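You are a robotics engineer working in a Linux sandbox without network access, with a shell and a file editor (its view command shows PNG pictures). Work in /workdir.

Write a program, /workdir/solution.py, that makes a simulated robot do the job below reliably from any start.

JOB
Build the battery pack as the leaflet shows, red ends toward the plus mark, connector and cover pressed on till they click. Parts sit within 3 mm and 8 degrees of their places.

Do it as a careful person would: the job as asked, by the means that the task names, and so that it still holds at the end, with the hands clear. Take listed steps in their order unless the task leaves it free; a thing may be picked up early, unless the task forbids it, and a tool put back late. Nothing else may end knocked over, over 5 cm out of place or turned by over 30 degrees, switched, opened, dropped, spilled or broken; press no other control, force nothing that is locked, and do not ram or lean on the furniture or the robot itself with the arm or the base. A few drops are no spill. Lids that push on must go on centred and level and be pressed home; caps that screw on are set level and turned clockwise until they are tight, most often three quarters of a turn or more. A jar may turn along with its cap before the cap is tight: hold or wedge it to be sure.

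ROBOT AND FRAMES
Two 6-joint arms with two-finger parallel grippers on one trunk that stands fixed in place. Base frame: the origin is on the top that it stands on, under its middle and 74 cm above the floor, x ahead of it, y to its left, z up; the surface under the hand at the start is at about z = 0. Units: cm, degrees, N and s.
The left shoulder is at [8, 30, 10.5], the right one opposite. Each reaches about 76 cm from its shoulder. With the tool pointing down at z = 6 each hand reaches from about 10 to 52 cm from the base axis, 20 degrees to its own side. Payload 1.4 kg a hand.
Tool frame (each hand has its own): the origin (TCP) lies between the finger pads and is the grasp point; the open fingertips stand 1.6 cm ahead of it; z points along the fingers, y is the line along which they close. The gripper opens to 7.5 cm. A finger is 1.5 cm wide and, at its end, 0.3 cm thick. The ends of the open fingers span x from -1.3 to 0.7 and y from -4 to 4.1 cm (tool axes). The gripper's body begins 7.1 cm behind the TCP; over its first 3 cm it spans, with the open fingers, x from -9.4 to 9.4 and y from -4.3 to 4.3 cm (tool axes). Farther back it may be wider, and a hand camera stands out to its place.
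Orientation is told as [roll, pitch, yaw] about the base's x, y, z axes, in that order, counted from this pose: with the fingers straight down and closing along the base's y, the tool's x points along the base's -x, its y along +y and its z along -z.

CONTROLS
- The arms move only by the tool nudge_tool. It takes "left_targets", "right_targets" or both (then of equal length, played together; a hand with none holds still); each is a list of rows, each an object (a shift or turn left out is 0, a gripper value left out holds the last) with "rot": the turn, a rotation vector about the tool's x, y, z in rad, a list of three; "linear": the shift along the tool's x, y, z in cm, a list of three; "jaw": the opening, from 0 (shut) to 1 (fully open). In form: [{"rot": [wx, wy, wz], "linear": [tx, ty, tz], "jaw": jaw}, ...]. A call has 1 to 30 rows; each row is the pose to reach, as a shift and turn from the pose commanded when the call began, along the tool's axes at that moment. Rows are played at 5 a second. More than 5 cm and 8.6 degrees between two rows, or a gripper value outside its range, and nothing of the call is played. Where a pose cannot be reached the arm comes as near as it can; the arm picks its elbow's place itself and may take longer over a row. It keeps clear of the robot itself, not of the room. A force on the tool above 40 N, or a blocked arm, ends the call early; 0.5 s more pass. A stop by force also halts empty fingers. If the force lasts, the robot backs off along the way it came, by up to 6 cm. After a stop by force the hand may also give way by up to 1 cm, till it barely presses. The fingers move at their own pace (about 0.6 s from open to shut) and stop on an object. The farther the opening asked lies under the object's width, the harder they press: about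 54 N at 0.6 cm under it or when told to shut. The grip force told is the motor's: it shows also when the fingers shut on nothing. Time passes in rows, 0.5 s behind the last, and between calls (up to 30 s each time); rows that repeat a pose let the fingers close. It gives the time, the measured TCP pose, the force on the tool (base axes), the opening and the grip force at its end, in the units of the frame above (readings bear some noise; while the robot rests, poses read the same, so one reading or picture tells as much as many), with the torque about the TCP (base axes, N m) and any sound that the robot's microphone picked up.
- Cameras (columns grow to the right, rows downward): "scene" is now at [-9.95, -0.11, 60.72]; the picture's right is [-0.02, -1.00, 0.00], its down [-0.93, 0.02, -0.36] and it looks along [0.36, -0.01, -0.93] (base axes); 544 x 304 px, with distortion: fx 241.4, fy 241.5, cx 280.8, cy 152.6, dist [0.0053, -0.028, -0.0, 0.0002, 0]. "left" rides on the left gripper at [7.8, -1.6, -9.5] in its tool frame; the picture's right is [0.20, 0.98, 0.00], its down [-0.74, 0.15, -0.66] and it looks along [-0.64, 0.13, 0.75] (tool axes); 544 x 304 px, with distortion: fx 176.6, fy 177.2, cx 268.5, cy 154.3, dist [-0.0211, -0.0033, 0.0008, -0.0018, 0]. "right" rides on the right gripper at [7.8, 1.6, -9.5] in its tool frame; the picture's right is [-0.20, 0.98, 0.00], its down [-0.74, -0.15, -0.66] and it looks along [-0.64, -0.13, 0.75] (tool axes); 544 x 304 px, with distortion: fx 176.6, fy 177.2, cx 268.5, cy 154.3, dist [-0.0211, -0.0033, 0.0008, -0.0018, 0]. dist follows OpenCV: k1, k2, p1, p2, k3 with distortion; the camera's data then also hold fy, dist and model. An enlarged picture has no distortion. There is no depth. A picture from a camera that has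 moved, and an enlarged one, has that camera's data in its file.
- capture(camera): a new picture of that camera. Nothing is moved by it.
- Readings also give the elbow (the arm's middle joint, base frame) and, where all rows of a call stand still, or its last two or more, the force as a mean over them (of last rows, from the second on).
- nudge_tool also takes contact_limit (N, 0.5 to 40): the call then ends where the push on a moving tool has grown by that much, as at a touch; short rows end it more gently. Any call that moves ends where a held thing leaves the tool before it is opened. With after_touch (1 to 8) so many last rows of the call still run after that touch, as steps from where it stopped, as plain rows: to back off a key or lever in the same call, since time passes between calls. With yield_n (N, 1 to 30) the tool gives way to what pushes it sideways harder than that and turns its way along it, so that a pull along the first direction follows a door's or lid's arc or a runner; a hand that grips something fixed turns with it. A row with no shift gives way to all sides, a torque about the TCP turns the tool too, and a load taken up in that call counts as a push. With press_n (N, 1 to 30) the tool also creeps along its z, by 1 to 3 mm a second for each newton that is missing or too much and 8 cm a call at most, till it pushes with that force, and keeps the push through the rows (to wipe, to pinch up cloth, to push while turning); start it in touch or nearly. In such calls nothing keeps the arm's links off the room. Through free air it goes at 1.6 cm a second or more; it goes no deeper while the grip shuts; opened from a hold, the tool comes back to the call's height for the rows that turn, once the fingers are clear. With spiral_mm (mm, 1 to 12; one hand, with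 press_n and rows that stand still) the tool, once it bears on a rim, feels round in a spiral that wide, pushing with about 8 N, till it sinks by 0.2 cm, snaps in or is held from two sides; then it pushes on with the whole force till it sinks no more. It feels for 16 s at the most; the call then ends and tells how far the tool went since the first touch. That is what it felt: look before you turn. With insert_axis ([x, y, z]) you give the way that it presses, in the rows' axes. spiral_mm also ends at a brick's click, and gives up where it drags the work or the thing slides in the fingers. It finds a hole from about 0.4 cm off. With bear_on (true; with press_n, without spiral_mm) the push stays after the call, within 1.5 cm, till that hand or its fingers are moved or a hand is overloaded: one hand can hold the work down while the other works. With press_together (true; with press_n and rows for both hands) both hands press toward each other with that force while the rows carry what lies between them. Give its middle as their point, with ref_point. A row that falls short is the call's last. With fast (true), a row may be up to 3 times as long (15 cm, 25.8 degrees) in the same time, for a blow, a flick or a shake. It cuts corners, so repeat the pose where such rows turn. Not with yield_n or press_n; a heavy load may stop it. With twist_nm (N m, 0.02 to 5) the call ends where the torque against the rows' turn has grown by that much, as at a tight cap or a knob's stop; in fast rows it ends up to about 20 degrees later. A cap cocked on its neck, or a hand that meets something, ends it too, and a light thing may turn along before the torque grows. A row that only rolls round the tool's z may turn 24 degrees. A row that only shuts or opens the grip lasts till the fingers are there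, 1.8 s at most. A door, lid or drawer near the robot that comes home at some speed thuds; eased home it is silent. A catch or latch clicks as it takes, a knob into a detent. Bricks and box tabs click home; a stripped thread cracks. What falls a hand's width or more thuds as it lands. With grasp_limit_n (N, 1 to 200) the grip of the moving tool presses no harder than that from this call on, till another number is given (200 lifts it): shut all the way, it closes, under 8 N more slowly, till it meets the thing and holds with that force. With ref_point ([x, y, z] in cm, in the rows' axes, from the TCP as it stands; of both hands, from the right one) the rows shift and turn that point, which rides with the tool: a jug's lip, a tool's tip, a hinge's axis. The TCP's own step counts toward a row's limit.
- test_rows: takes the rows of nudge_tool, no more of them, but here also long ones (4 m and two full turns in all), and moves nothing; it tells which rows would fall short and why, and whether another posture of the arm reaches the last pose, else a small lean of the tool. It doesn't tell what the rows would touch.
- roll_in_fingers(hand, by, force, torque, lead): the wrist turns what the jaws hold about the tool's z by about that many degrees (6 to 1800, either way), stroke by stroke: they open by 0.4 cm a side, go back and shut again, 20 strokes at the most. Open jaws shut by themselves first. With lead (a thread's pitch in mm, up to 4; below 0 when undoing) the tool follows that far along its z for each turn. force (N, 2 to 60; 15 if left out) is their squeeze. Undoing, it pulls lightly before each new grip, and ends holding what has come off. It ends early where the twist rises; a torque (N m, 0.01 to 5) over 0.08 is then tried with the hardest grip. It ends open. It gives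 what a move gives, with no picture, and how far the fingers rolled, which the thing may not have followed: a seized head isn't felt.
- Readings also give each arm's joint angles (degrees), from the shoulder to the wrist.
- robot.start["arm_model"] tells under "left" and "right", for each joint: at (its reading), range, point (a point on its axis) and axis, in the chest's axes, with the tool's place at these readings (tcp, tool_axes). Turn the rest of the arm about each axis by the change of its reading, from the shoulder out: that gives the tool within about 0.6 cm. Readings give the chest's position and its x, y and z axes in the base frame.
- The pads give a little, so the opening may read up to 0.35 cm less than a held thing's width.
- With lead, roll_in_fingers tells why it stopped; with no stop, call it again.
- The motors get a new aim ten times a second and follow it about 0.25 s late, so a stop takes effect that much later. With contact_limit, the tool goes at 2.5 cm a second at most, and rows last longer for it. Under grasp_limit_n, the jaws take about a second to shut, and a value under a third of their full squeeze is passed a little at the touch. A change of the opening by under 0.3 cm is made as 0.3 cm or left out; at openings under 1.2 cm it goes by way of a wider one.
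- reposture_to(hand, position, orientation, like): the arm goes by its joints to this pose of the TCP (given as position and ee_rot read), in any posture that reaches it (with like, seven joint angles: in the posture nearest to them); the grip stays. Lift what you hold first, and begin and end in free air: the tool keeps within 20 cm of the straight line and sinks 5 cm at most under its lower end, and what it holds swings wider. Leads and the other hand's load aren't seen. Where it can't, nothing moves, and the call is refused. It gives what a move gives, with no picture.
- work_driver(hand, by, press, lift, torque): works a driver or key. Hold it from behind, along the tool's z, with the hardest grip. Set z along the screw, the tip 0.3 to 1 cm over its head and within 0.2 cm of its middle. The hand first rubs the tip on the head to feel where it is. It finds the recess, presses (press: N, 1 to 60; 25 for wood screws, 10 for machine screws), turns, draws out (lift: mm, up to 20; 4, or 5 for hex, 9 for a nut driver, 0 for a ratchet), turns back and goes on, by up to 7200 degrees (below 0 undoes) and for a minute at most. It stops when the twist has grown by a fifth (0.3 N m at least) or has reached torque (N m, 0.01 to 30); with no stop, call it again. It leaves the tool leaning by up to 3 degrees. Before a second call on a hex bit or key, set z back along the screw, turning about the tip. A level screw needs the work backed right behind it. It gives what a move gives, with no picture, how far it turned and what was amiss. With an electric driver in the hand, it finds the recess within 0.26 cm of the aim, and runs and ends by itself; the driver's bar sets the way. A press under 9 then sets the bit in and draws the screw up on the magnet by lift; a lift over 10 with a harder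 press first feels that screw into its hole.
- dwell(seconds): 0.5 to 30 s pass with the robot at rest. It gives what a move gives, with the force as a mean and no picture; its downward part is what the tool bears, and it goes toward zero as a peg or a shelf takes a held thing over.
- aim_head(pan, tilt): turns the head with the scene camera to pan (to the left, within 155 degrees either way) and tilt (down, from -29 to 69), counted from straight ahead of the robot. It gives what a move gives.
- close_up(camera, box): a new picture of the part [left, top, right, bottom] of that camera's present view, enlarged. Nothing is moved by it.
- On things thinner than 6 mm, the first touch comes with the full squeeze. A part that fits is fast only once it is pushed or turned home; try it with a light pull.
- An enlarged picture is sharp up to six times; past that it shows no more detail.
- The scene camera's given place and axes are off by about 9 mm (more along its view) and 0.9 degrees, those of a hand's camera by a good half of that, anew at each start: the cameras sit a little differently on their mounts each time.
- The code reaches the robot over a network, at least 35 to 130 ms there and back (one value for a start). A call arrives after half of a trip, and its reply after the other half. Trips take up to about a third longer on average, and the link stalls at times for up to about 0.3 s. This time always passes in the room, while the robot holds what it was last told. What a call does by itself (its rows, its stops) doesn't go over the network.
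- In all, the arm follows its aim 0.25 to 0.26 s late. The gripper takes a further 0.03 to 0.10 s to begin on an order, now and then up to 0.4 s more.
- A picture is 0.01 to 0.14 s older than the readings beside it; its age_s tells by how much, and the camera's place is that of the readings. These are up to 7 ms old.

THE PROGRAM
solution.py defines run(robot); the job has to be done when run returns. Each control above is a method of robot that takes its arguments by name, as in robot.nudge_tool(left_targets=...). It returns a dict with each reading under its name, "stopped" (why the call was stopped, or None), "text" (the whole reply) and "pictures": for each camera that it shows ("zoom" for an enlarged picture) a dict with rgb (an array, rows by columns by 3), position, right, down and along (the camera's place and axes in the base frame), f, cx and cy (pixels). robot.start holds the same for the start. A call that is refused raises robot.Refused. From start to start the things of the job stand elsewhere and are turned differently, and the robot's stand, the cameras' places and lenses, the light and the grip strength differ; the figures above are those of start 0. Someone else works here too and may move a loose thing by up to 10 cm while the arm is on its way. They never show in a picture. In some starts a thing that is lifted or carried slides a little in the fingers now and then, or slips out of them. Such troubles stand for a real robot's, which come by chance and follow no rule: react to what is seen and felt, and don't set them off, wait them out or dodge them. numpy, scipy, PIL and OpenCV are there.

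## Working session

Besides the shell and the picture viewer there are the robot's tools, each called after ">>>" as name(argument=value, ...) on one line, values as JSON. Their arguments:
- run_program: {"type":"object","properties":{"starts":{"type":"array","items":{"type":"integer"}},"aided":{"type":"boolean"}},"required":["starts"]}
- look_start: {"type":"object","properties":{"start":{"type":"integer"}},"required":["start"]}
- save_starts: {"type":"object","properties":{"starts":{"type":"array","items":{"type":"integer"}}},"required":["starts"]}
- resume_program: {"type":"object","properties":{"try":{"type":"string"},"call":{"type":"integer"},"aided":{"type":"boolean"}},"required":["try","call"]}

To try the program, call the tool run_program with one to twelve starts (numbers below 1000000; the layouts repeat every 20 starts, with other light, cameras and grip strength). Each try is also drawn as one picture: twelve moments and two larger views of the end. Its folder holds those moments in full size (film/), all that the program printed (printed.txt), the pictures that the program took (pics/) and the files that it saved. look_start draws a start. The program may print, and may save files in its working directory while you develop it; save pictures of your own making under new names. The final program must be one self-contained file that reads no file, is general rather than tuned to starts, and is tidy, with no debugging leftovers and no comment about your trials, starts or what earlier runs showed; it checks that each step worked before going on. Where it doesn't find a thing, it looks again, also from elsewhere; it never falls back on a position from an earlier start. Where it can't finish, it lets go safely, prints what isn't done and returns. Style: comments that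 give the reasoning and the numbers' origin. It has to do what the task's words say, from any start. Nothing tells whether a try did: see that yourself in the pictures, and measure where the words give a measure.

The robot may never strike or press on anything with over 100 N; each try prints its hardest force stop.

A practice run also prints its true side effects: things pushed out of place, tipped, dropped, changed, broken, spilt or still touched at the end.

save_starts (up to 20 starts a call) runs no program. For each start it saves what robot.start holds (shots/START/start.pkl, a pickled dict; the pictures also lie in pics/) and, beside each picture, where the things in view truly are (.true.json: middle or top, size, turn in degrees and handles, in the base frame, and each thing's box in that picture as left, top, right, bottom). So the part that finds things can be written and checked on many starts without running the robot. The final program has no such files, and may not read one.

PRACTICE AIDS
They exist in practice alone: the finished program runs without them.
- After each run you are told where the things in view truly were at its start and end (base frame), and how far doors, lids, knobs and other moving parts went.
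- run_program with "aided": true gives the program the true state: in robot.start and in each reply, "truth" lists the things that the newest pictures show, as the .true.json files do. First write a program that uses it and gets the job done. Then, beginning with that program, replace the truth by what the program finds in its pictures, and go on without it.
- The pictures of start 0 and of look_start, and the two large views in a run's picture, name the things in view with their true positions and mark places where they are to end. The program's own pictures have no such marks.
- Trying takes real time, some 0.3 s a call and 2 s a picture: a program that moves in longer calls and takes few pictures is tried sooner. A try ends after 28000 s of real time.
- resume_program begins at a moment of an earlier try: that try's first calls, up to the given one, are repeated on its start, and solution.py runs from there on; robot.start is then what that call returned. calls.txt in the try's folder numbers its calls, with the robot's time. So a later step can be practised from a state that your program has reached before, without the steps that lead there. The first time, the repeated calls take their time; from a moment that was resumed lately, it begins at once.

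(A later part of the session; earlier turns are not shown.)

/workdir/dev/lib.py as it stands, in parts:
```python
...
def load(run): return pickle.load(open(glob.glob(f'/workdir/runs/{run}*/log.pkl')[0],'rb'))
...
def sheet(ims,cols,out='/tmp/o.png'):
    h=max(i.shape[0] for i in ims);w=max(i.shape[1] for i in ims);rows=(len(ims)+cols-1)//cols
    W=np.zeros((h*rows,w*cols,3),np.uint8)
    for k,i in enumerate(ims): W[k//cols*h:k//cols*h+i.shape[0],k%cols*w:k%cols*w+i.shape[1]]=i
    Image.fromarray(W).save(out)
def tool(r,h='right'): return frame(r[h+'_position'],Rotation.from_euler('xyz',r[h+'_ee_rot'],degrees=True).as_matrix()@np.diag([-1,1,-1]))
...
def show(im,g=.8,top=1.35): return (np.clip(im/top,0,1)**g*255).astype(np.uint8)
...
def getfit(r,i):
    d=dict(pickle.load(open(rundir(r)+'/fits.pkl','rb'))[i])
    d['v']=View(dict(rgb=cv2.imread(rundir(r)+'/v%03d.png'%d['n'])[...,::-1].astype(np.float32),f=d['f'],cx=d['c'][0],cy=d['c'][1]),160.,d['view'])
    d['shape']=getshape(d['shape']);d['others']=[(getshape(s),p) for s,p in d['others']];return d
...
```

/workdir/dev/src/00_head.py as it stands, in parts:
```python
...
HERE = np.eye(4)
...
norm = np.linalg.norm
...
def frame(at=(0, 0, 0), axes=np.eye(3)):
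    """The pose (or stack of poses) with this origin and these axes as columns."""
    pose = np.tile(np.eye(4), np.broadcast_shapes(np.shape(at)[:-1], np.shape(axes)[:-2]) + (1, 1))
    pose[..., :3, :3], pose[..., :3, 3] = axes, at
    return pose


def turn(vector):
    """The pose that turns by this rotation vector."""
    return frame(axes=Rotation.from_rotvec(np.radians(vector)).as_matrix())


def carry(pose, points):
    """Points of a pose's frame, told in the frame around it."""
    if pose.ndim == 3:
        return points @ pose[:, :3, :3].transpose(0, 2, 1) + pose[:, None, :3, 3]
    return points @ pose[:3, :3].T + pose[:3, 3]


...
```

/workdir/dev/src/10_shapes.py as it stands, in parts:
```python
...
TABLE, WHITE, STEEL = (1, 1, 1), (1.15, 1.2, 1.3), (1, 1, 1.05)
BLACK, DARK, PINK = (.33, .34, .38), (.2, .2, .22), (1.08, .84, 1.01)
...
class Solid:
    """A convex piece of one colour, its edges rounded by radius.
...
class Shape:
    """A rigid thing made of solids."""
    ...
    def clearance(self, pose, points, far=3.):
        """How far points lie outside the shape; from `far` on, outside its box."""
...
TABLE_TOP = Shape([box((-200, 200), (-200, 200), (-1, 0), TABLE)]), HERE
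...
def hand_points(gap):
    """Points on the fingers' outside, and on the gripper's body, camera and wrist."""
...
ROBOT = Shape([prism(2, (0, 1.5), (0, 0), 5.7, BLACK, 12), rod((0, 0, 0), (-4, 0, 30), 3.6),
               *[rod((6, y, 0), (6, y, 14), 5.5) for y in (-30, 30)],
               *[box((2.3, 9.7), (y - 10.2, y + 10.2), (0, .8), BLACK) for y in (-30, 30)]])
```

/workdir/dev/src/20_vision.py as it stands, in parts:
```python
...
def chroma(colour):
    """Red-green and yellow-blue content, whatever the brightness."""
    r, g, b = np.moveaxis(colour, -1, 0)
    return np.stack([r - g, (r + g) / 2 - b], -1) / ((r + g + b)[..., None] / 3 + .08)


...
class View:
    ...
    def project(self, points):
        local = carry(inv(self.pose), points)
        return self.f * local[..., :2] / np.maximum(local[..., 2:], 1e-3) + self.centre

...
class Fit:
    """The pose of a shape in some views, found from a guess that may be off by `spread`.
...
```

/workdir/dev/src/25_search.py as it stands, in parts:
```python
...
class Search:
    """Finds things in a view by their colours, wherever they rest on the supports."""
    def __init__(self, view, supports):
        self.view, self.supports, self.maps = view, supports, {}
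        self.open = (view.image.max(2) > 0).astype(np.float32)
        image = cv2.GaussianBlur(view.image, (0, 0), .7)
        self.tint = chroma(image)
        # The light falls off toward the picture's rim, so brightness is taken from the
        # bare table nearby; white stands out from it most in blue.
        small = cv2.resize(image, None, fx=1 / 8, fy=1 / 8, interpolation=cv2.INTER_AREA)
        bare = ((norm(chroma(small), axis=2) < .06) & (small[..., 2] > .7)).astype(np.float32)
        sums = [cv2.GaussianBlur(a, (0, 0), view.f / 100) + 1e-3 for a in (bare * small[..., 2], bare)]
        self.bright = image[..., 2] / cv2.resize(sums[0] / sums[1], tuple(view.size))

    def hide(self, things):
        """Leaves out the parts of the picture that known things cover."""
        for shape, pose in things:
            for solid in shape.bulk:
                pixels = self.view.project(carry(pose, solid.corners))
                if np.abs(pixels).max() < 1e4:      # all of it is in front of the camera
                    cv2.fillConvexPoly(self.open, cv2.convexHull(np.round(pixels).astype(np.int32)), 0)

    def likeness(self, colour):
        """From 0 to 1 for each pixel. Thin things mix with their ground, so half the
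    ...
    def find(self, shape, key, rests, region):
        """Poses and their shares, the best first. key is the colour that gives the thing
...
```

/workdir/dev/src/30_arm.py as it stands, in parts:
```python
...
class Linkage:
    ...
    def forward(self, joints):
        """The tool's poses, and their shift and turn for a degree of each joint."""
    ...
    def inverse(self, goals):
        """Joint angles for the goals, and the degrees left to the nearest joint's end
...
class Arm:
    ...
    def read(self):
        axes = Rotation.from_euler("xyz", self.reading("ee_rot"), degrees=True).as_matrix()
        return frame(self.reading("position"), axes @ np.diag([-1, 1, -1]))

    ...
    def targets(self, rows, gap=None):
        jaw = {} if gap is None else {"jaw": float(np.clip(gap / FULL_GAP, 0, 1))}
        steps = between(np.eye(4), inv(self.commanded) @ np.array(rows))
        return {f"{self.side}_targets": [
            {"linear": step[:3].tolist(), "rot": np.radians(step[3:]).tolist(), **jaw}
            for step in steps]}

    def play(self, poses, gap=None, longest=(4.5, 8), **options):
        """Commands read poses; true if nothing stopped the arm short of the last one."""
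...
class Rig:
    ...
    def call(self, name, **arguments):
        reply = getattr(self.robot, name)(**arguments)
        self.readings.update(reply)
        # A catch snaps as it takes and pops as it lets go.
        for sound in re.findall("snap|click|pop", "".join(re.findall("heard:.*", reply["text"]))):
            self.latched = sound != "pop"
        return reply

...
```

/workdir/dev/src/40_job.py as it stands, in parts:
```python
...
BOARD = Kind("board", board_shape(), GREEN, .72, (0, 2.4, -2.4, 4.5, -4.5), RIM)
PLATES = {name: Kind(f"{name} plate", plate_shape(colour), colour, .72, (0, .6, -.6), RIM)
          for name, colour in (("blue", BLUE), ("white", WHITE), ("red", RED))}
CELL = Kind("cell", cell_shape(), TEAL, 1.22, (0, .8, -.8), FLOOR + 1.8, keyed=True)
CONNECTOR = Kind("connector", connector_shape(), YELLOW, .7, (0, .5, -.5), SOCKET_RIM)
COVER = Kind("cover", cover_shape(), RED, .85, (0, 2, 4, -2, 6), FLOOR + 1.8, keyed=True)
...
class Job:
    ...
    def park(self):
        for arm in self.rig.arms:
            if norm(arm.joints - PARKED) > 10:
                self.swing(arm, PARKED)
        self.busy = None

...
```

```bash
cd /workdir && cat dev/hooks.py mk.sh res.sh dev/tr.py dev/ov.py dev/calls.py dev/lib.py; cat /tmp/x.py
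```

```text
# ======== dev hooks
import pickle, sys, time, traceback
np.set_printoptions(precision=2, suppress=True, linewidth=200)
_LOG=open('notes.txt','w'); _FITS=[]; _N=[0]; _T0=time.time(); _CALLS=[]
def note(*a): print('[%d]'%_N[0],*a,file=_LOG,flush=True)
def _name(shape):
    for k in (BOARD,CELL,CONNECTOR,COVER,*PLATES.values()):
        if k.shape is shape: return k.name
    return 'jig' if shape is JIG else 'fingers'
def _tag(shape): return _name(shape) if _name(shape)!='fingers' else shape.solids
_call=Rig.call
def _c(self,name,**k):
    r=_call(self,name,**k); _N[0]+=1
    _CALLS.append((name,k,{**{a:b for a,b in r.items() if a!='pictures'},'est':[(a.load.kind.name,a.hand,a.grip) for a in getattr(self,'arms',[]) if a.load],'base':self.base[:3,3]}))
    if name not in('close_up','test_rows'):
        odd=[l for l in r['text'].split('\n') if not re.match(r'(clock|left_|right_|chest|head pan|(left|right) joints allow)',l)]
        if odd: note('   !',name,' | '.join(odd)[:420])
    return r
Rig.call=_c
_init=Fit.__init__; _VIEWS={}
def _i(self,shape,guess,views,others,spread,*a,**k):
    _init(self,shape,guess,views,others,spread,*a,**k)
    v=views[0]
    if not hasattr(v,'n'):
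        v.n=_N[0]; cv2.imwrite('v%03d.png'%v.n,np.clip(v.image[...,::-1]*160,0,255).astype(np.uint8))
    _FITS.append(dict(n=v.n,f=v.f,c=v.centre,view=v.pose.copy(),shape=_tag(shape),guess=guess,pose=self.pose,spread=spread,a=a,k=k,q=self.quality,
        others=[(_tag(s),p) for s,p in others],by=sys._getframe(1).f_code.co_name))
    if self.spread[0]!=.05: note('   fit%d %s %s q%.2f n%d'%(len(_FITS)-1,_FITS[-1]['by'],_name(shape),self.quality,self.count),self.step)
Fit.__init__=_i
def _wrap(cls,name,after=None):
    f=getattr(cls,name)
    def g(self,*a,**k):
        if not after: note(name,*[getattr(x,'side',None) or x.kind.name for x in a if isinstance(x,(Arm,Part))],'t=%d'%(time.time()-_T0))
        r=f(self,*a,**k)
        if after: after(self,r,*a)
        return r
    setattr(cls,name,g)
for _n in('meet_jig','pick','place'): _wrap(Job,_n)
_wrap(Job,'survey',lambda s,r,*a:note('survey base',s.rig.base[:3,3],len(s.pads),len(s.leaflets),[(p.kind.name,*p.pose[:2,3].round(1).tolist()) for p in s.loose]))
_wrap(Job,'plan',lambda s,r,*a:note('plan',r[0].side,r[1].kind.name,r[1].pose[:3,3],'grasp',r[2][:3,3],r[2][:3,2],'seat',r[4][:3,3]))
_wrap(Arm,'set_gap',lambda s,r,g,*a:note('   gap',round(g,2),'->',s.gap,s.reading('grasp_force')))
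_KINDS={k.name:k for k in (BOARD,CELL,CONNECTOR,COVER,*PLATES.values())}; _SEATS=[s for st in STEPS for s in st]; _STATES={}; _RESUME=None
_ARM=('commanded','mount','calibrated','stiffness','evidence','last_joints','last_rest')
_plan=Job.plan
def _p(self,*a,**k):
    if not any(a.load for a in self.rig.arms):
        import copy
        _STATES[_N[0]]=copy.deepcopy(dict(arms=[{k:getattr(a,k) for k in _ARM} for a in self.rig.arms],base=self.rig.base,readings={k:v for k,v in self.rig.readings.items() if k!='pictures'},
          loose=[(p.kind.name,p.pose) for p in self.loose],built=[(p.kind.name,p.pose) for p in self.built],open=[_SEATS.index(s) for s in self.open],
          pads=[(s.solids[0].corners,p) for s,p in self.pads],leaflets=[(s.solids[0].corners,p) for s,p in self.leaflets],busy=self.busy and self.busy.side))
    return _plan(self,*a,**k)
Job.plan=_p
_jinit=Job.__init__
def _ji(self,robot):
    if not _RESUME:
        _STATES['start']=robot.start;return _jinit(self,robot)
    S=pickle.load(open('/workdir/runs/%s/states.pkl'%_RESUME[0],'rb'));s=S[_RESUME[1]];_STATES['start']=S['start'];_N[0]=_RESUME[1];_CALLS.extend([('x',{},{})]*_N[0])
    class R:
        start=S['start']
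        def __getattr__(_,n): return getattr(robot,n)
    _jinit(self,R());r=self.rig;r.readings.update(s['readings']);r.base=s['base']
    for a,d in zip(r.arms,s['arms']): a.__dict__.update(d)
    self.loose,self.built=([Part(_KINDS[n],p) for n,p in s[k]] for k in('loose','built'));self.open=[_SEATS[i] for i in s['open']]
    self.pads=[(Shape([Solid(c,PINK)]),p) for c,p in s['pads']];self.leaflets=[(Shape([Solid(c,WHITE)]),p) for c,p in s['leaflets']]
    self.busy={a.side:a for a in r.arms}.get(s['busy'])
Job.__init__=_ji
_run=run
def run(robot):
    try: _run(robot)
    except Exception as e:
        note(traceback.format_exc()); print(repr(e))
    finally:
        note('end t=%d'%(time.time()-_T0)); pickle.dump(_CALLS,open('calls.pkl','wb')); pickle.dump(_STATES,open('states.pkl','wb')); pickle.dump([{**d,'shape':d['shape'] if isinstance(d['shape'],str) else [(s.corners,s.colour,s.radius) for s in d['shape']],'others':[(s if isinstance(s,str) else [(x.corners,x.colour,x.radius) for x in s],p) for s,p in d['others']]} for d in _FITS],open('fits.pkl','wb'))
#!/bin/bash
cd /workdir; if [ "$1" = final ]; then cat dev/src/*.py > solution.py; else cat dev/src/*.py dev/hooks.py $1 > solution.py; fi; python3 -m py_compile solution.py
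#!/bin/bash
cd /workdir; d=$(basename $(ls -d runs/$1* | tail -1)); echo "_RESUME=('$d',$2)" > /tmp/res.py; [ -n "$3" ] && cat $3 >> /tmp/res.py; ./mk.sh /tmp/res.py; echo $d
"per-part table of an aided run: estimate against truth. tr.py run [start] [all]"
import sys,pickle,glob,re,numpy as np
np.set_printoptions(precision=2,suppress=True,linewidth=200,floatmode='fixed',sign=' ')
CASE={0:(28.6,0),1:(38.6,0),2:(38.6,5),3:(38.6,0),4:(38.6,0),5:(38.6,5),6:(38.6,5),7:(38.6,-10),8:(38.6,-10),9:(38.6,0),10:(33.6,-5),11:(33.6,0),12:(33.6,0),13:(38.6,5),14:(33.6,-5),15:(38.6,0),16:(38.6,0),17:(38.6,0),18:(38.6,10),19:(33.6,-5)}
def f(v): return ' '.join('%+.1f'%x for x in v)
def mine(r): return [t for t in r.get('truth',[]) if re.search('^battery|contact plate|protection',t['name'])]
def table(d,every):
    C=pickle.load(open(d+'/calls.pkl','rb'));c=CASE[int(d.split('start')[1])%20];J=np.array([c[0]-.3,c[1],0])
    L=open(d+'/notes.txt').read().split('\n');plans=[i for i,l in enumerate(L) if '] plan ' in l]+[len(L)]
    num=lambda l:int(re.match(r'\[(\d+)',l)[1])
    first={}
    for _,_,r in C[:16]:
        for t in mine(r): first[(t['name'],round(t['centre'][1]))]=t
    for a,b in zip(plans,plans[1:]):
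        T='\n'.join(L[a:b]);n0=num(L[a]);n1=num(L[b]) if b<len(L) else len(C)
        m=re.search(r'plan (\w)\w+ ([a-z ]+) \[([^\]]*)\].*seat \[([^\]]*)',L[a]);name=m[2];seat=np.array(m[4].split(),float);src=np.array(m[3].split(),float)
        odd=[re.sub(r'.*(TROUBLE|heard:|stopped|Error)',r'\1',l)[:70] for l in L[a:b] if re.search('TROUBLE|heard: (?!snap)|stopped in row(?!.*it sank)|Error',l)]
        if '] pick' not in T:
            if odd: print(n0,odd)
            continue
        key=name.split()[0];errs=[];t0=None
        def near(r,p):
            c=[t for t in mine(r) if key in t['name'].split()[-1 if 'plate' not in name else 0]]
            return min(c,key=lambda t:np.linalg.norm(t['centre']-J-p)) if c else None
        for i in range(n0,n1):
            n,k,r=C[i]
            if n=='close_up' and r.get('est'):
                P=r['est'][0][1]@r['est'][0][2];t=near(r,P[:3,3])
                if t: errs.append(np.r_[(t['centre']-J-P[:3,3])@P[:3,:3],(t['tilt']+45)%90-45])
            if n=='close_up' and t0 is None: t0=near(r,src)
        last=[r for n,k,r in C[n0:n1] if n=='close_up'];t=last and near(last[-1],seat)
        end=t['centre']-J-seat if t else np.full(3,9.);tilt=(t['tilt']+45)%90-45 if t else 0
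        q=lambda w:re.findall(w+r' [a-z ]+ q(\d\.\d+)',T)
        left=re.findall(r'left \[ *\S+ +\S+ +(\S+)',T);snd=re.findall(r'sound (\S+)$',T,re.M);se=re.findall(r'seated [a-z ]+\[([^\]]*)',T)
        moved=t0 and np.linalg.norm((t0['centre']-J-src)[:2])
        bad=abs(end).max()>.26 or abs(tilt)>5 or odd or (errs and abs(errs[-1][:3]).max()>.27) or (moved or 0)>1.2
        if bad or every: print('%3d %s %-7s mv%.1f q%s snd%s held[%s]>[%s] qj%s x%d left%s end[%s]t%d seen z%s %s'%(n0,m[1],name[:7],moved or 0,','.join(q('sight_part')[:1]+q('sight_load')[:1]),','.join(snd),f(errs[0]) if errs else '',f(errs[-1]) if errs else '',min(q('sight_jig'),default=''),T.count(' miss '),','.join(left[1:]),f(end),tilt,se[0].split()[2] if se else '',odd or ''))
for d in sorted(glob.glob('/workdir/runs/%s*'%sys.argv[1])):
    if len(sys.argv)>2 and sys.argv[2] not in('all',d.split('start')[1]): continue
    print('==',d.split('/')[-1],re.findall(r"end t=\d+",open(d+'/notes.txt').read()));table(d,'all' in sys.argv)
exec(open('/workdir/dev/lib.py').read())
"ov.py run:fit[w] ..."
a=[x.split(':') for x in sys.argv[1:]];n=len(a);cols=1 if n==1 else 2 if n<=4 else 3
sheet([overlay(r.replace('/','_start'),int(x.rstrip('w')),(1260//cols,min(700,720//((n+cols-1)//cols))),whole=x.endswith('w')) for r,x in a],cols)
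import sys,pickle,glob,numpy as np
np.set_printoptions(precision=2,suppress=True,linewidth=200)
C=pickle.load(open(sorted(glob.glob('/workdir/runs/%s*'%sys.argv[1]))[0]+'/calls.pkl','rb'))
for i in range(int(sys.argv[2]),int(sys.argv[3])+1):
    n,k,r=C[i-1]
    if n!='nudge_tool': continue
    h=[s for s in('left','right') if s+'_targets' in k][0];T=k[h+'_targets']
    print(i,len(T),np.array(T[-1]['linear']),np.degrees(T[-1]['rot']),'->',r[h+'_position'],r[h+'_ee_rot'],'F',r[h+'_wrist_force'],'g',r[h+'_finger_gap'],r[h+'_joint angles'] if len(sys.argv)>4 else '','STOP' if r['stopped'] else '')
import glob,os,sys,pickle,time,json
for _f in sorted(glob.glob('/workdir/dev/src/*.py')): exec(compile(open(_f).read(),_f,'exec'))
from PIL import Image
np.set_printoptions(precision=3,suppress=True,linewidth=170)
def load(run): return pickle.load(open(glob.glob(f'/workdir/runs/{run}*/log.pkl')[0],'rb'))
def bytag(log,tag,name='close_up'): return [list(e[2]['pictures'].values())[0] for e in log if e[0]==name and e[1]['tag']==tag]
def draw(view,items,others=(),s=2,g=.65,sp=2.5):
    im=np.clip(view.image/max(1.,np.percentile(view.image,99.5)),0,1)**g
    im=cv2.resize((im*255).astype(np.uint8),None,fx=s,fy=s,interpolation=cv2.INTER_CUBIC)
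    cols=[(255,255,0),(255,0,255),(0,255,0),(255,0,0)]
    for i,(sh,po) in enumerate(items):
        pts=outline(sh,po,view,[o for o in list(others)+list(items) if o[1] is not po],sp)[0]
        for u in np.round((view.project(pts)+.5)*s-.5).astype(int):
            if 0<=u[0]<im.shape[1] and 0<=u[1]<im.shape[0]: im[u[1],u[0]]=cols[i%4]
    return im
def sheet(ims,cols,out='/tmp/o.png'):
    h=max(i.shape[0] for i in ims);w=max(i.shape[1] for i in ims);rows=(len(ims)+cols-1)//cols
    W=np.zeros((h*rows,w*cols,3),np.uint8)
    for k,i in enumerate(ims): W[k//cols*h:k//cols*h+i.shape[0],k%cols*w:k%cols*w+i.shape[1]]=i
    Image.fromarray(W).save(out)
def tool(r,h='right'): return frame(r[h+'_position'],Rotation.from_euler('xyz',r[h+'_ee_rot'],degrees=True).as_matrix()@np.diag([-1,1,-1]))
def state_before(log,pic):
    "last readings before a picture"
    last={}
    for e in log:
        last={**last,**e[2]}
        if any(p is pic for p in e[2].get('pictures',{}).values()): return last
def face(view,pose,o,a,b,ra,rb,s=60,grid=1.):
    A,B=np.meshgrid(np.arange(ra[0],ra[1],1/s),np.arange(rb[1],rb[0],-1/s))
    uv=view.project(carry(pose,np.array(o)+A[...,None]*a+B[...,None]*b))
    im=(np.clip(view.sample(uv,.3)/1.3,0,1)**.7*255).astype(np.uint8).copy()
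    for g in np.arange(np.ceil(ra[0]/grid)*grid,ra[1],grid):
        u=int(round((g-ra[0])*s));im[::5,min(u,im.shape[1]-1)]=(255,0,255);cv2.putText(im,'%g'%round(g,2),(u+2,12),0,.4,(255,0,0),1)
    for g in np.arange(np.ceil(rb[0]/grid)*grid,rb[1],grid):
        u=int(round((rb[1]-g)*s));im[min(u,im.shape[0]-1),::5]=(255,0,255);cv2.putText(im,'%g'%round(g,2),(2,u-2),0,.4,(255,0,0),1)
    return im
CASE={0:(28.6,0),1:(38.6,0),2:(38.6,5),3:(38.6,0),4:(38.6,0),5:(38.6,5),6:(38.6,5),7:(38.6,-10),8:(38.6,-10),9:(38.6,0),10:(33.6,-5),11:(33.6,0),12:(33.6,0),13:(38.6,5),14:(33.6,-5),15:(38.6,0),16:(38.6,0),17:(38.6,0),18:(38.6,10),19:(33.6,-5)}
def survey(i):
    log=pickle.load(open('/workdir/runs/%s_start%d/log.pkl'%('011' if i<10 else '012',i),'rb'))
    whole=bytag(log,'full')[0];v=View(stitched(bytag(log,'tile'),whole),table_colour(whole),camera_pose(whole))
    return v,log
def show(im,g=.8,top=1.35): return (np.clip(im/top,0,1)**g*255).astype(np.uint8)
_S={}
def sv(i):
    if not _S: _S.update(pickle.load(open('/workdir/dev/surveys.pkl','rb')))
    im,f,c,P,tr=_S[i];return View(dict(rgb=im.astype(np.float32),f=f,cx=c[0],cy=c[1]),1.,P),list({(t['name'],round(t['centre'][1])):t for t in tr}.values())
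def note(*a): print(*a)
def rundir(r): return sorted(glob.glob('/workdir/runs/%s*'%r))[-1]
def getshape(s):
    if isinstance(s,str): return JIG if s=='jig' else [k for k in (BOARD,CELL,CONNECTOR,COVER,*PLATES.values()) if k.name==s][0].shape
    return Shape([Solid(c,col,radius=r,plain=True) for c,col,r in s])
def getfit(r,i):
    d=dict(pickle.load(open(rundir(r)+'/fits.pkl','rb'))[i])
    d['v']=View(dict(rgb=cv2.imread(rundir(r)+'/v%03d.png'%d['n'])[...,::-1].astype(np.float32),f=d['f'],cx=d['c'][0],cy=d['c'][1]),160.,d['view'])
    d['shape']=getshape(d['shape']);d['others']=[(getshape(s),p) for s,p in d['others']];return d
def overlay(r,i,size=(640,400),pad=25,whole=False):
    d=getfit(r,i);v=d['v'];u=v.project(carry(d['pose'],d['shape'].box))
    lo=np.clip(u.min(0)-pad,0,v.size-40);hi=np.clip(u.max(0)+pad,lo+40,v.size)
    if whole: lo,hi=np.zeros(2),v.size
    s=float(min(np.array(size)/(hi-lo)));s=min(s,4)
    im=draw(v,[(d['shape'],d['pose'])],d['others'],s=s,sp=4/s)[int(lo[1]*s):int(hi[1]*s),int(lo[0]*s):int(hi[0]*s)].copy()
    cv2.putText(im,'%d q%.2f'%(i,d['q']),(2,12),0,.45,(255,0,0),1);return im
def plot(series,title,w=420,h=280,grid=None):
    im=np.full((h,w,3),255,np.uint8);lo=min(np.min(s) for s in series);hi=max(np.max(s) for s in series)+1e-6
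    Yp=lambda v:(h-8-(np.asarray(v)-lo)/(hi-lo)*(h-26)).astype(int)
    if grid:
        for g in np.arange(np.ceil(lo/grid)*grid,hi,grid): im[Yp(g),::3]=170
    for s,c in zip(series,[(0,0,255),(255,0,0),(0,150,0)]):
        p=np.c_[np.linspace(4,w-4,len(s)).astype(int),Yp(s)];cv2.polylines(im,[p.astype(np.int32)],False,c,1,cv2.LINE_AA)
        for q in p: cv2.circle(im,tuple(q.tolist()),1,c,-1)
    cv2.putText(im,'%s %.2f..%.2f'%(title,lo,hi),(3,12),0,.45,(0,0,0),1);return im
def run(robot):
    job=Job(robot);job.park();arm=job.rig.arms[0];out=[]
    arm.play([frame((28,10,22))@turn(180*Y)],3.,longest=(4,8))
    for yaw in (0,90,180):
      for y in (22,15,8,0,-8,-15,-20):
        for x in (-4,2,8,12,16,20):
            P=lambda x,y,z,yaw=yaw: frame((x,y,z))@turn(yaw*Z)@turn(180*Y)
            if arm.linkage.inverse(np.array([P(x,y,24),P(x,y,2)]))[1].min()<0: out.append((yaw,x,y,'ik'));continue
            j1=arm.linkage.inverse(P(x,y,20)[None])[0][0]
            rows=list(arm.linkage.forward(np.linspace(arm.joints,j1,8)[1:])[0])+[P(x,y,z) for z in (16,12,8,6,4,2)]
            t=job.rig.call('test_rows',**arm.targets(rows))['text']
            out.append((yaw,x,y,t))
    pickle.dump(out,open('probe.pkl','wb'))
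```

View /workdir/start0/pics/000_scene.png

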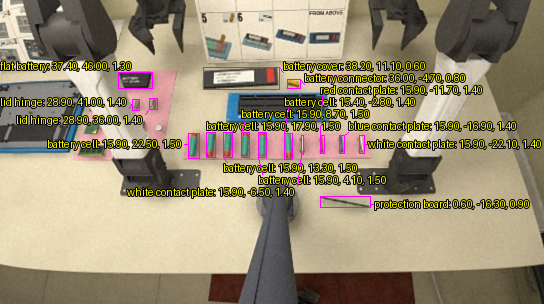

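>>> run_program(starts=[0], aided=true)

```text
start 0: the program ran to its end; ended at 10 s after 3 calls; force stops 0; side effects: none; picture: runs/026_start0/film.png
truly, at the start (base frame, cm): battery cell middle [15.9, 22.5, 1.5], turned 90.0 degrees; battery cell middle [15.9, 17.9, 1.5], turned 90.0 degrees; battery cell middle [15.9, 13.3, 1.5], turned 90.0 degrees; battery cell middle [15.9, 8.7, 1.5], turned 90.0 degrees; battery cell middle [15.9, 4.1, 1.5], turned 90.0 degrees; battery cell middle [15.4, -2.8, 1.4], turned 92.0 degrees; blue contact plate middle [15.9, -16.9, 1.4], turned -90.0 degrees; white contact plate middle [15.9, -6.5, 1.4], turned -90.0 degrees; white contact plate middle [15.9, -22.1, 1.4], turned -90.0 degrees; red contact plate middle [15.9, -11.7, 1.4], turned -90.0 degrees; protection board middle [0.6, -16.3, 0.9], turned 78.0 degrees; battery connector middle [36.0, -4.7, 0.8], turned -18.0 degrees; battery cover middle [38.2, 11.1, 0.6], turned -87.0 degrees; lid hinge middle [28.9, 36.0, 1.4], turned 0.0 degrees; lid hinge middle [28.9, 41.0, 1.4], turned 0.0 degrees; flat battery middle [37.4, 46.0, 1.3], turned -90.0 degrees
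truly, at the end (base frame, cm): battery cell middle [15.9, 22.5, 1.5], turned 90.0 degrees; battery cell middle [15.9, 17.9, 1.5], turned 90.0 degrees; battery cell middle [15.9, 13.3, 1.5], turned 90.0 degrees; battery cell middle [15.9, 8.7, 1.5], turned 90.0 degrees; battery cell middle [15.9, 4.1, 1.5], turned 90.0 degrees; battery cell middle [15.4, -2.8, 1.4], turned 92.0 degrees; blue contact plate middle [15.9, -16.9, 1.4], turned -90.0 degrees; white contact plate middle [15.9, -6.5, 1.4], turned -90.0 degrees; white contact plate middle [15.9, -22.1, 1.4], turned -90.0 degrees; red contact plate middle [15.9, -11.7, 1.4], turned -90.0 degrees; protection board middle [0.6, -16.3, 0.9], turned 78.0 degrees; battery connector middle [36.0, -4.7, 0.8], turned -18.0 degrees; battery cover middle [38.2, 11.1, 0.6], turned -87.0 degrees; coin cell middle [21.4, 33.0, 1.0], turned -90.0 degrees; port board middle [21.4, 38.5, 1.3], turned -90.0 degrees; lid hinge middle [28.9, 36.0, 1.4], turned 0.0 degrees
```

```bash
cd /workdir && cat runs/026_start0/notes.txt | tail -15 | cut -c1-400; cat runs/026_start0/printed.txt | head; grep -h "meet the robot" runs/025*/notes.txt | cut -c1-400 | head -5
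```

```text
[3]    ! nudge_tool left hand out of reach, approached as far as the arm can: row 7 (row 7: joint 4 at its end (1 is at the shoulder); short by 3.6 cm and 5.0 degrees)
[69]    ! nudge_tool left hand out of reach, approached as far as the arm can: row 4 (row 4: the arm would meet the robot's body; short by 0.6 cm and 0.0 degrees)
[335]    ! nudge_tool left hand out of reach, approached as far as the arm can: row 21 (row 21: the arm would meet the robot's body; short by 0.6 cm and 3.0 degrees)
[345]    ! nudge_tool left hand out of reach, approached as far as the arm can: row 8 (row 8: the arm would meet the robot's body; short by 0.6 cm and 0.0 degrees)
```

```bash
cd /workdir && ls runs/026_start0; cat runs/026_start0/notes.txt | cut -c1-300; cat runs/026_start0/calls.txt | cut -c1-200; python3 -c "
import pickle
o=pickle.load(open('runs/026_start0/probe.pkl','rb'));print(len(o),o[:5])"
```

```text
calls.txt
film
film.png
notes.txt
pics
printed.txt
probe.pkl
solution.py
[3]    ! nudge_tool left hand out of reach, approached as far as the arm can: row 7 (row 7: joint 4 at its end (1 is at the shoulder); short by 3.6 cm and 5.0 degrees)
1 3.8 s nudge_tool
2 7.8 s nudge_tool
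3 9.7 s nudge_tool
126 [(0, -4, 22, 'ik'), (0, 2, 22, 'ik'), (0, 8, 22, 'ik'), (0, 12, 22, 'ik'), (0, 16, 22, 'ik')]
```

```bash
cd /workdir && cat > /tmp/x.py <<'EOF'
def run(robot):
    job=Job(robot);job.park();arm=job.rig.arms[0];out=[]
    job.rig.base=HERE
    j=arm.linkage.inverse((frame((28,10,12))@turn(180*Y))[None])[0][0]
    arm.play(list(arm.linkage.forward(np.linspace(arm.joints,j,15)[1:])[0]),3.)
    for yaw in (0,-45,-90,-135,180):
      for y in (22,15,8,0,-8,-15,-20):
        for x in (-4,2,8,12,16,20):
            P=lambda x,y,z,yaw=yaw: frame((x,y,z))@turn(yaw*Z)@turn(180*Y)
            if arm.linkage.inverse(np.array([P(x,y,9),P(x,y,2)]))[1].min()<0: out.append((yaw,x,y,'ik'));continue
            j1=arm.linkage.inverse(P(x,y,9)[None])[0][0]
            rows=list(arm.linkage.forward(np.linspace(arm.joints,j1,8)[1:])[0])+[P(x,y,z) for z in (8,6,4,2)]
            t=job.rig.call('test_rows',**arm.targets(rows))['text']
            out.append((yaw,x,y,t))
    pickle.dump(out,open('probe.pkl','wb'))
EOF
./mk.sh /tmp/x.py
```

```text
(no output)
```

>>> run_program(starts=[0], aided=true)

```text
start 0: the program ran to its end; ended at 20 s after 158 calls; force stops 0; side effects: none; picture: runs/027_start0/film.png
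truly, at the start (base frame, cm): battery cell middle [15.9, 22.5, 1.5], turned 90.0 degrees; battery cell middle [15.9, 17.9, 1.5], turned 90.0 degrees; battery cell middle [15.9, 13.3, 1.5], turned 90.0 degrees; battery cell middle [15.9, 8.7, 1.5], turned 90.0 degrees; battery cell middle [15.9, 4.1, 1.5], turned 90.0 degrees; battery cell middle [15.4, -2.8, 1.4], turned 92.0 degrees; blue contact plate middle [15.9, -16.9, 1.4], turned -90.0 degrees; white contact plate middle [15.9, -6.5, 1.4], turned -90.0 degrees; white contact plate middle [15.9, -22.1, 1.4], turned -90.0 degrees; red contact plate middle [15.9, -11.7, 1.4], turned -90.0 degrees; protection board middle [0.6, -16.3, 0.9], turned 78.0 degrees; battery connector middle [36.0, -4.7, 0.8], turned -18.0 degrees; battery cover middle [38.2, 11.1, 0.6], turned -87.0 degrees; lid hinge middle [28.9, 36.0, 1.4], turned 0.0 degrees; lid hinge middle [28.9, 41.0, 1.4], turned 0.0 degrees; flat battery middle [37.4, 46.0, 1.3], turned -90.0 degrees
truly, at the end (base frame, cm): battery cell middle [15.9, 22.5, 1.5], turned 90.0 degrees; battery cell middle [15.9, 17.9, 1.5], turned 90.0 degrees; battery cell middle [15.9, 13.3, 1.5], turned 90.0 degrees; battery cell middle [15.9, 8.7, 1.5], turned 90.0 degrees; battery cell middle [15.9, 4.1, 1.5], turned 90.0 degrees; battery cell middle [15.4, -2.8, 1.4], turned 92.0 degrees; blue contact plate middle [15.9, -16.9, 1.4], turned -90.0 degrees; white contact plate middle [15.9, -6.5, 1.4], turned -90.0 degrees; white contact plate middle [15.9, -22.1, 1.4], turned -90.0 degrees; red contact plate middle [15.9, -11.7, 1.4], turned -90.0 degrees; protection board middle [0.6, -16.3, 0.9], turned 78.0 degrees; battery connector middle [36.0, -4.7, 0.8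], turned -18.0 degrees; battery cover middle [38.2, 11.1, 0.6], turned -87.0 degrees; coin cell middle [21.4, 33.0, 1.0], turned -90.0 degrees; leaflet middle [54.3, 1.2, 13.3], turned -88.0 degrees; lid hinge middle [28.9, 36.0, 1.4], turned 0.0 degrees
```

```bash
cd /workdir && python3 -c "
import pickle,re
o=pickle.load(open('runs/027_start0/probe.pkl','rb'))
seen=set()
for a in o:
    k=re.sub(r'[-\d.]+','#',a[3])[:150]
    if k not in seen and len(seen)<6: seen.add(k);print(a[:3],a[3][:400])
for yaw in (0,-45,-90,-135,180):
    print('yaw',yaw,' x=-4,2,8,12,16,20')
    for y in (22,15,8,0,-8,-15,-20):
        row=[]
        for a in o:
            if a[0]==yaw and a[2]==y:
                t=a[3];m=re.search(r'row (\d+)[^;]*body',t)
                row.append('ik' if t=='ik' else 'B'+m[1] if m else 'J' if 'at its end' in t else '?' if 'short' in t else '.')
        print('%4d'%y,' '.join('%4s'%r for r in row))
"
```

```text
(0, -4, 22) ik
(0, 2, 22) left hand would fall short: row 7, 8, 9, 10, 11 (row 7: the arm would meet the robot's body; short by 1.9 cm and 0.0 degrees; no clear posture reaches the last pose from here)
(0, 12, 22) left hand would fall short: row 9, 10, 11 (row 9: the arm would meet the robot's body; short by 0.5 cm and 0.0 degrees; another posture of the arm reaches the last pose)
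(0, 16, 22) every row is in reach
(0, -4, 8) left hand would fall short: row 5, 6, 7, 8, 9, 10, 11 (row 5: the arm would meet the robot's body; short by 3.5 cm and 0.0 degrees; no clear posture reaches the last pose from here; it does with the tool turned by [-15.0, 0.0, 0.0] degrees about the base axes)
(0, 2, 8) left hand would fall short: row 11 (row 11: the arm would meet the robot's body; short by 0.5 cm and 0.0 degrees; no clear posture reaches the last pose from here; it does with the tool turned by [-15.0, 0.0, 0.0] degrees about the base axes)
yaw 0  x=-4,2,8,12,16,20
  22   ik   B7   B7   B9    .    .
  15    .    .    .    .    .    .
   8   B5  B11    .    .    .    .
   0   B5   B6   B8    .    .    .
  -8  B11    .    .    .    .    .
 -15    .    .    .    .   ik   ik
 -20   ik   ik   ik   ik   ik   ik
yaw -45  x=-4,2,8,12,16,20
  22    .   B7   B8   B8   B9  B11
  15    .    .    .    .    .    .
   8   B6  B10    .    .    .    .
   0   B5   B7    .    .    .    .
  -8    .   B7    .    .    .    .
 -15   ik   ik   ik   ik   ik   ik
 -20   ik   ik   ik   ik   ik   ik
yaw -90  x=-4,2,8,12,16,20
  22    .   B9   B7   B8    .    .
  15   B6    .  B10  B11    .    .
   8   B6   B7    .    .    .    .
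   0   B6   B7  B11    .    .    .
  -8   B6   B8    .    .    .    .
 -15   ik   ik   ik   ik   ik   ik
 -20   ik   ik   ik   ik   ik   ik
yaw -135  x=-4,2,8,12,16,20
  22   B5   B7   B7   B9    .    .
  15   B5    .    .    .    .    .
   8   B5   B6  B11    .    .    .
   0   B6   B7   B9    .    .    .
  -8   B8    .    .    .    .    .
 -15   ik   ik   ik   ik   ik   ik
 -20   ik   ik   ik   ik   ik   ik
yaw 180  x=-4,2,8,12,16,20
  22   B5   B7   B7   B7   ik   ik
  15   B5    J    J    J    J   ik
   8   B5   B6    J    J    J    J
   0   B6   B6    J    J    J    J
  -8   B7   B7    J    J    J    J
 -15   ik    J    J    J    J    J
 -20   ik   ik   ik   ik   ik   ik
```

```bash
cd /workdir && cat > /tmp/p.py <<'EOF'
exec(open('/workdir/dev/lib.py').read())
o=pickle.load(open('runs/027_start0/probe.pkl','rb'))
D=[]
for yaw,x,y,t in o:
    if t=='ik' or 'at its end' in t: continue
    m=re.search(r'row (\d+): [^;]*body',t);r=int(m[1]) if m else 99
    if r<7: continue
    for row,z in ((7,9),(8,8),(9,6),(10,4),(11,2)):
        if row<=r: D.append((frame((x,y,z))@turn(yaw*Z)@turn(180*Y),row==r,(yaw,x,y,z)))
f,b=hand_points(3.)
for lo,hi,name in((-99,12,'mast'),(12,99,'own')):
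    R=[(min(ROBOT.clearance(HERE,carry(P,b),9).min(),9),ROBOT.clearance(HERE,carry(P,f),9).min(),hit,k) for P,hit,k in D if lo<k[2]<hi]
    print(name,'hits',[(round(a,1),round(c,1),k) for a,c,h,k in sorted(R)[::-1] if h][:14])
    print(' free',[(round(a,1),round(c,1),k) for a,c,h,k in sorted(R) if not h][:14])
for r,n in(('025_start',69),('025_start',335),('025_start',345)):
    for d in glob.glob('runs/'+r+'*'):
        C=pickle.load(open(d+'/calls.pkl','rb'))
        if len(C)>n and 'body' in C[n-1][2]['text']:
            q=C[n-1][2];P=tool(q,'left');print(d,n,q['left_position'],q['left_ee_rot'],q['left_joint angles'],q['right_position'],ROBOT.clearance(HERE,carry(P,b),9).min())
EOF
OMP_NUM_THREADS=1 python3 /tmp/p.py | sed 's/np.float64//g'
```

```text
mast hits [((1.8), (0.7), (0, 2, 8, 2)), ((1.1), (0.3), (-90, 8, 0, 2)), ((-0.6), (0.5), (-45, 2, 8, 4)), ((-1.0), (2.7), (-135, 8, 8, 2)), ((-1.0), (1.2), (180, -4, -8, 9)), ((-1.2), (-1.5), (-45, 2, 0, 9)), ((-1.3), (0.5), (0, -4, -8, 2)), ((-1.7), (-0.7), (-135, 8, 0, 6)), ((-1.7), (-3.3), (-135, 2, 0, 9)), ((-1.8), (3.8), (-90, 2, -8, 8)), ((-2.0), (0.7), (180, 2, -8, 9)), ((-2.3), (4.1), (-45, 2, -8, 9)), ((-2.4), (3.1), (-135, -4, -8, 8)), ((-2.4), (-3.0), (-90, 2, 0, 9))]
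 free [((-2.6), (5.3), (0, 8, 0, 9)), ((-2.3), (3.0), (-135, -4, -8, 9)), ((-1.8), (3.9), (-90, 2, -8, 9)), ((-1.5), (-0.5), (-135, 8, 0, 8)), ((-1.5), (0.7), (0, -4, -8, 6)), ((-1.5), (0.8), (0, -4, -8, 8)), ((-1.4), (0.8), (0, -4, -8, 9)), ((-1.4), (0.6), (0, -4, -8, 4)), ((-1.4), (-0.3), (-135, 8, 0, 9)), ((-0.8), (3.0), (-135, 8, 8, 4)), ((-0.5), (3.1), (-135, 8, 8, 6)), ((-0.4), (0.9), (-45, 8, 0, 2)), ((-0.4), (5.5), (-45, 8, -8, 2)), ((-0.3), (0.6), (-45, 2, 8, 6))]
own hits [((2.6), (2.5), (-135, 2, 22, 9)), ((2.4), (2.2), (-90, 8, 22, 9)), ((2.1), (0.2), (-45, 2, 22, 9)), ((2.1), (0.1), (180, 2, 22, 9)), ((2.1), (0.0), (0, 8, 22, 9)), ((2.1), (0.0), (-135, 8, 22, 9)), ((2.1), (-0.1), (180, 12, 22, 9)), ((2.1), (-0.3), (180, 8, 22, 9)), ((2.1), (-0.3), (0, 2, 22, 9)), ((1.6), (3.9), (-45, 12, 22, 8)), ((1.6), (2.7), (-90, 12, 22, 8)), ((1.6), (1.5), (-45, 8, 22, 8)), ((1.2), (1.0), (-135, 12, 22, 6)), ((1.0), (4.5), (-90, 12, 15, 2))]
 free [((-0.8), (5.4), (0, 16, 22, 2)), ((-0.8), (5.4), (0, 16, 22, 4)), ((-0.4), (5.4), (0, 16, 22, 6)), ((0.4), (4.5), (-90, 2, 15, 6)), ((0.4), (4.5), (-90, 2, 15, 2)), ((0.4), (4.5), (-90, 2, 15, 4)), ((0.5), (2.9), (-135, 2, 15, 2)), ((0.5), (3.2), (-135, 2, 15, 4)), ((0.5), (3.6), (-135, 2, 15, 6)), ((0.7), (4.5), (-90, 8, 15, 6)), ((0.7), (7.9), (-45, 20, 22, 4)), ((0.7), (8.1), (-45, 20, 22, 6)), ((1.0), (3.4), (-45, 12, 15, 2)), ((1.0), (3.4), (-45, 12, 15, 4))]
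runs/025_start0 69 [14.63, -18.55, 3.91] [2.2, 8.5, 177.3] [87.8, 49.4, 0.0, 55.8, 71.9, 98.2, -95.3] [16.11, -51.69, 12.06] 1.9827995300292969
runs/025_start0 335 [15.84, 19.91, 8.37] [2.9, 8.0, -174.0] [72.6, -41.0, 0.0, 142.2, 74.4, 97.3, -101.9] [16.24, -51.87, 12.03] 1.214559555053711
runs/025_start0 345 [15.56, 16.15, 2.68] [1.7, 7.6, -175.7] [77.9, -27.2, 0.0, 149.5, 55.0, 97.3, -98.2] [16.24, -51.87, 12.04] 3.6803417205810547
```

```bash
cd /workdir && cp -r dev/src dev/src_v1 && python3 - <<'EOF'
import re
def sub(f,a,b,n=1):
    s=open(f).read();assert s.count(a)>=1,(f,a);open(f,'w').write(s.replace(a,b,n))
S='dev/src/25_search.py'
sub(S,'''        # The light falls off toward the picture's rim, so brightness is taken from the
        # bare table nearby; white stands out from it most in blue.
''','''        # The light falls off in shadows and toward the picture's rim, so brightness is taken
        # from the table and the mats nearby. In blue they are alike and white stands out most.
''')
sub(S,'''        bare = ((norm(chroma(small), axis=2) < .06) & (small[..., 2] > .7)).astype(np.float32)
''','''        ground = np.min([norm(chroma(small) - chroma(np.array(c)), axis=2) for c in (TABLE, PINK)], 0)
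        bare = ((ground < .06) & (small[..., 2] > .55)).astype(np.float32)
''')
EOF
cat > dev/t8.py <<'EOF'
"replay sight_part searches: t8.py run name"
exec(open('/workdir/dev/lib.py').read())
ims=[]
for d in sorted(glob.glob('/workdir/runs/%s*'%sys.argv[1])):
    r=os.path.basename(d);F=pickle.load(open(d+'/fits.pkl','rb'));S=pickle.load(open(d+'/states.pkl','rb'))
    for i,f in enumerate(F):
        if f['by']!='sight_part' or f['shape']!=sys.argv[2]: continue
        g=getfit(r,i);st=S[max(k for k in S if k!='start' and k<f['n'])]
        kind=[k for k in (BOARD,CELL,CONNECTOR,COVER,*PLATES.values()) if k.name==f['shape']][0]
        before=min((p for n,p in st['loose'] if n==kind.name),key=lambda p:norm(p[:3,3]-f['pose'][:3,3]))
        s=Search(g['v'],[TABLE_TOP]+[(Shape([Solid(c,PINK)]),p) for c,p in st['pads']]);s.hide([g['others'][0]])
        found=s.find(kind.shape,kind.key,kind.rests[:1],lambda p:kind.shape.clearance(before,p)<2)
        out=[]
        for guess in [before]+[p for p,_ in found[:1]]:
            ft=Fit(kind.shape,guess,[g['v']],g['others'],(.3,.3,.003,.03,.2,3),guess,(14,5,2.5));out.append('q%.2f %s'%(ft.quality,(ft.pose-before)[:2,3].round(2)))
        print(r[-2:],i,'old q%.2f'%f['q'],(f['pose']-before)[:2,3].round(2),'shares',[round(float(x),2) for _,x in found],out)
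        u=g['v'].project(before[:3,3]).astype(int);c=np.s_[max(u[1]-80,0):u[1]+80,max(u[0]-80,0):u[0]+80]
        ims+=[show(g['v'].image)[c],np.repeat((s.likeness(kind.key)[c]*255).astype(np.uint8)[...,None],3,2)]
sheet(ims,8)
EOF
OMP_NUM_THREADS=1 python3 dev/t8.py 025 "white plate"
```

```text
t0 55 old q0.74 [-0.32  0.03] shares [0.89, 0.54] ['q0.74 [-0.32  0.03]', 'q0.74 [-0.32  0.03]']
t0 72 old q0.71 [-0.46 -0.13] shares [0.94, 0.39] ['q0.74 [-0.46 -0.13]', 'q0.74 [-0.46 -0.13]']
t1 40 old q0.64 [-0.12 -0.01] shares [0.94] ['q0.63 [-0.11 -0.01]', 'q0.64 [-0.12 -0.01]']
t1 65 old q0.66 [ 0.32 -0.09] shares [0.57] ['q0.64 [ 0.32 -0.09]', 'q0.40 [-1.41 -0.1 ]']
t4 53 old q0.61 [0.03 0.21] shares [0.99] ['q0.60 [0.02 0.21]', 'q0.61 [0.02 0.21]']
t4 66 old q0.34 [-2.1   0.09] shares [0.65] ['q0.58 [-0.13  0.08]', 'q0.54 [-0.43  0.11]']
t5 45 old q0.63 [-0.17  0.18] shares [0.96] ['q0.57 [0.23 0.18]', 'q0.63 [-0.18  0.18]']
t5 58 old q0.39 [-2.48  0.21] shares [0.65] ['q0.57 [0.34 0.19]', 'q0.63 [-0.46  0.18]']
t7 40 old q0.60 [-0.18 -0.21] shares [0.78] ['q0.61 [-0.18 -0.21]', 'q0.60 [-0.18 -0.21]']
t7 53 old q0.61 [-0.02 -0.  ] shares [0.87] ['q0.61 [-0.02 -0.  ]', 'q0.62 [-0.02 -0.  ]']
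t9 46 old q0.63 [-0.12 -0.11] shares [0.62] ['q0.63 [-0.13 -0.1 ]', 'q0.41 [-1.76 -0.08]']
t9 68 old q0.62 [-0.15 -0.06] shares [0.98] ['q0.62 [-0.14 -0.06]', 'q0.62 [-0.14 -0.06]']
```

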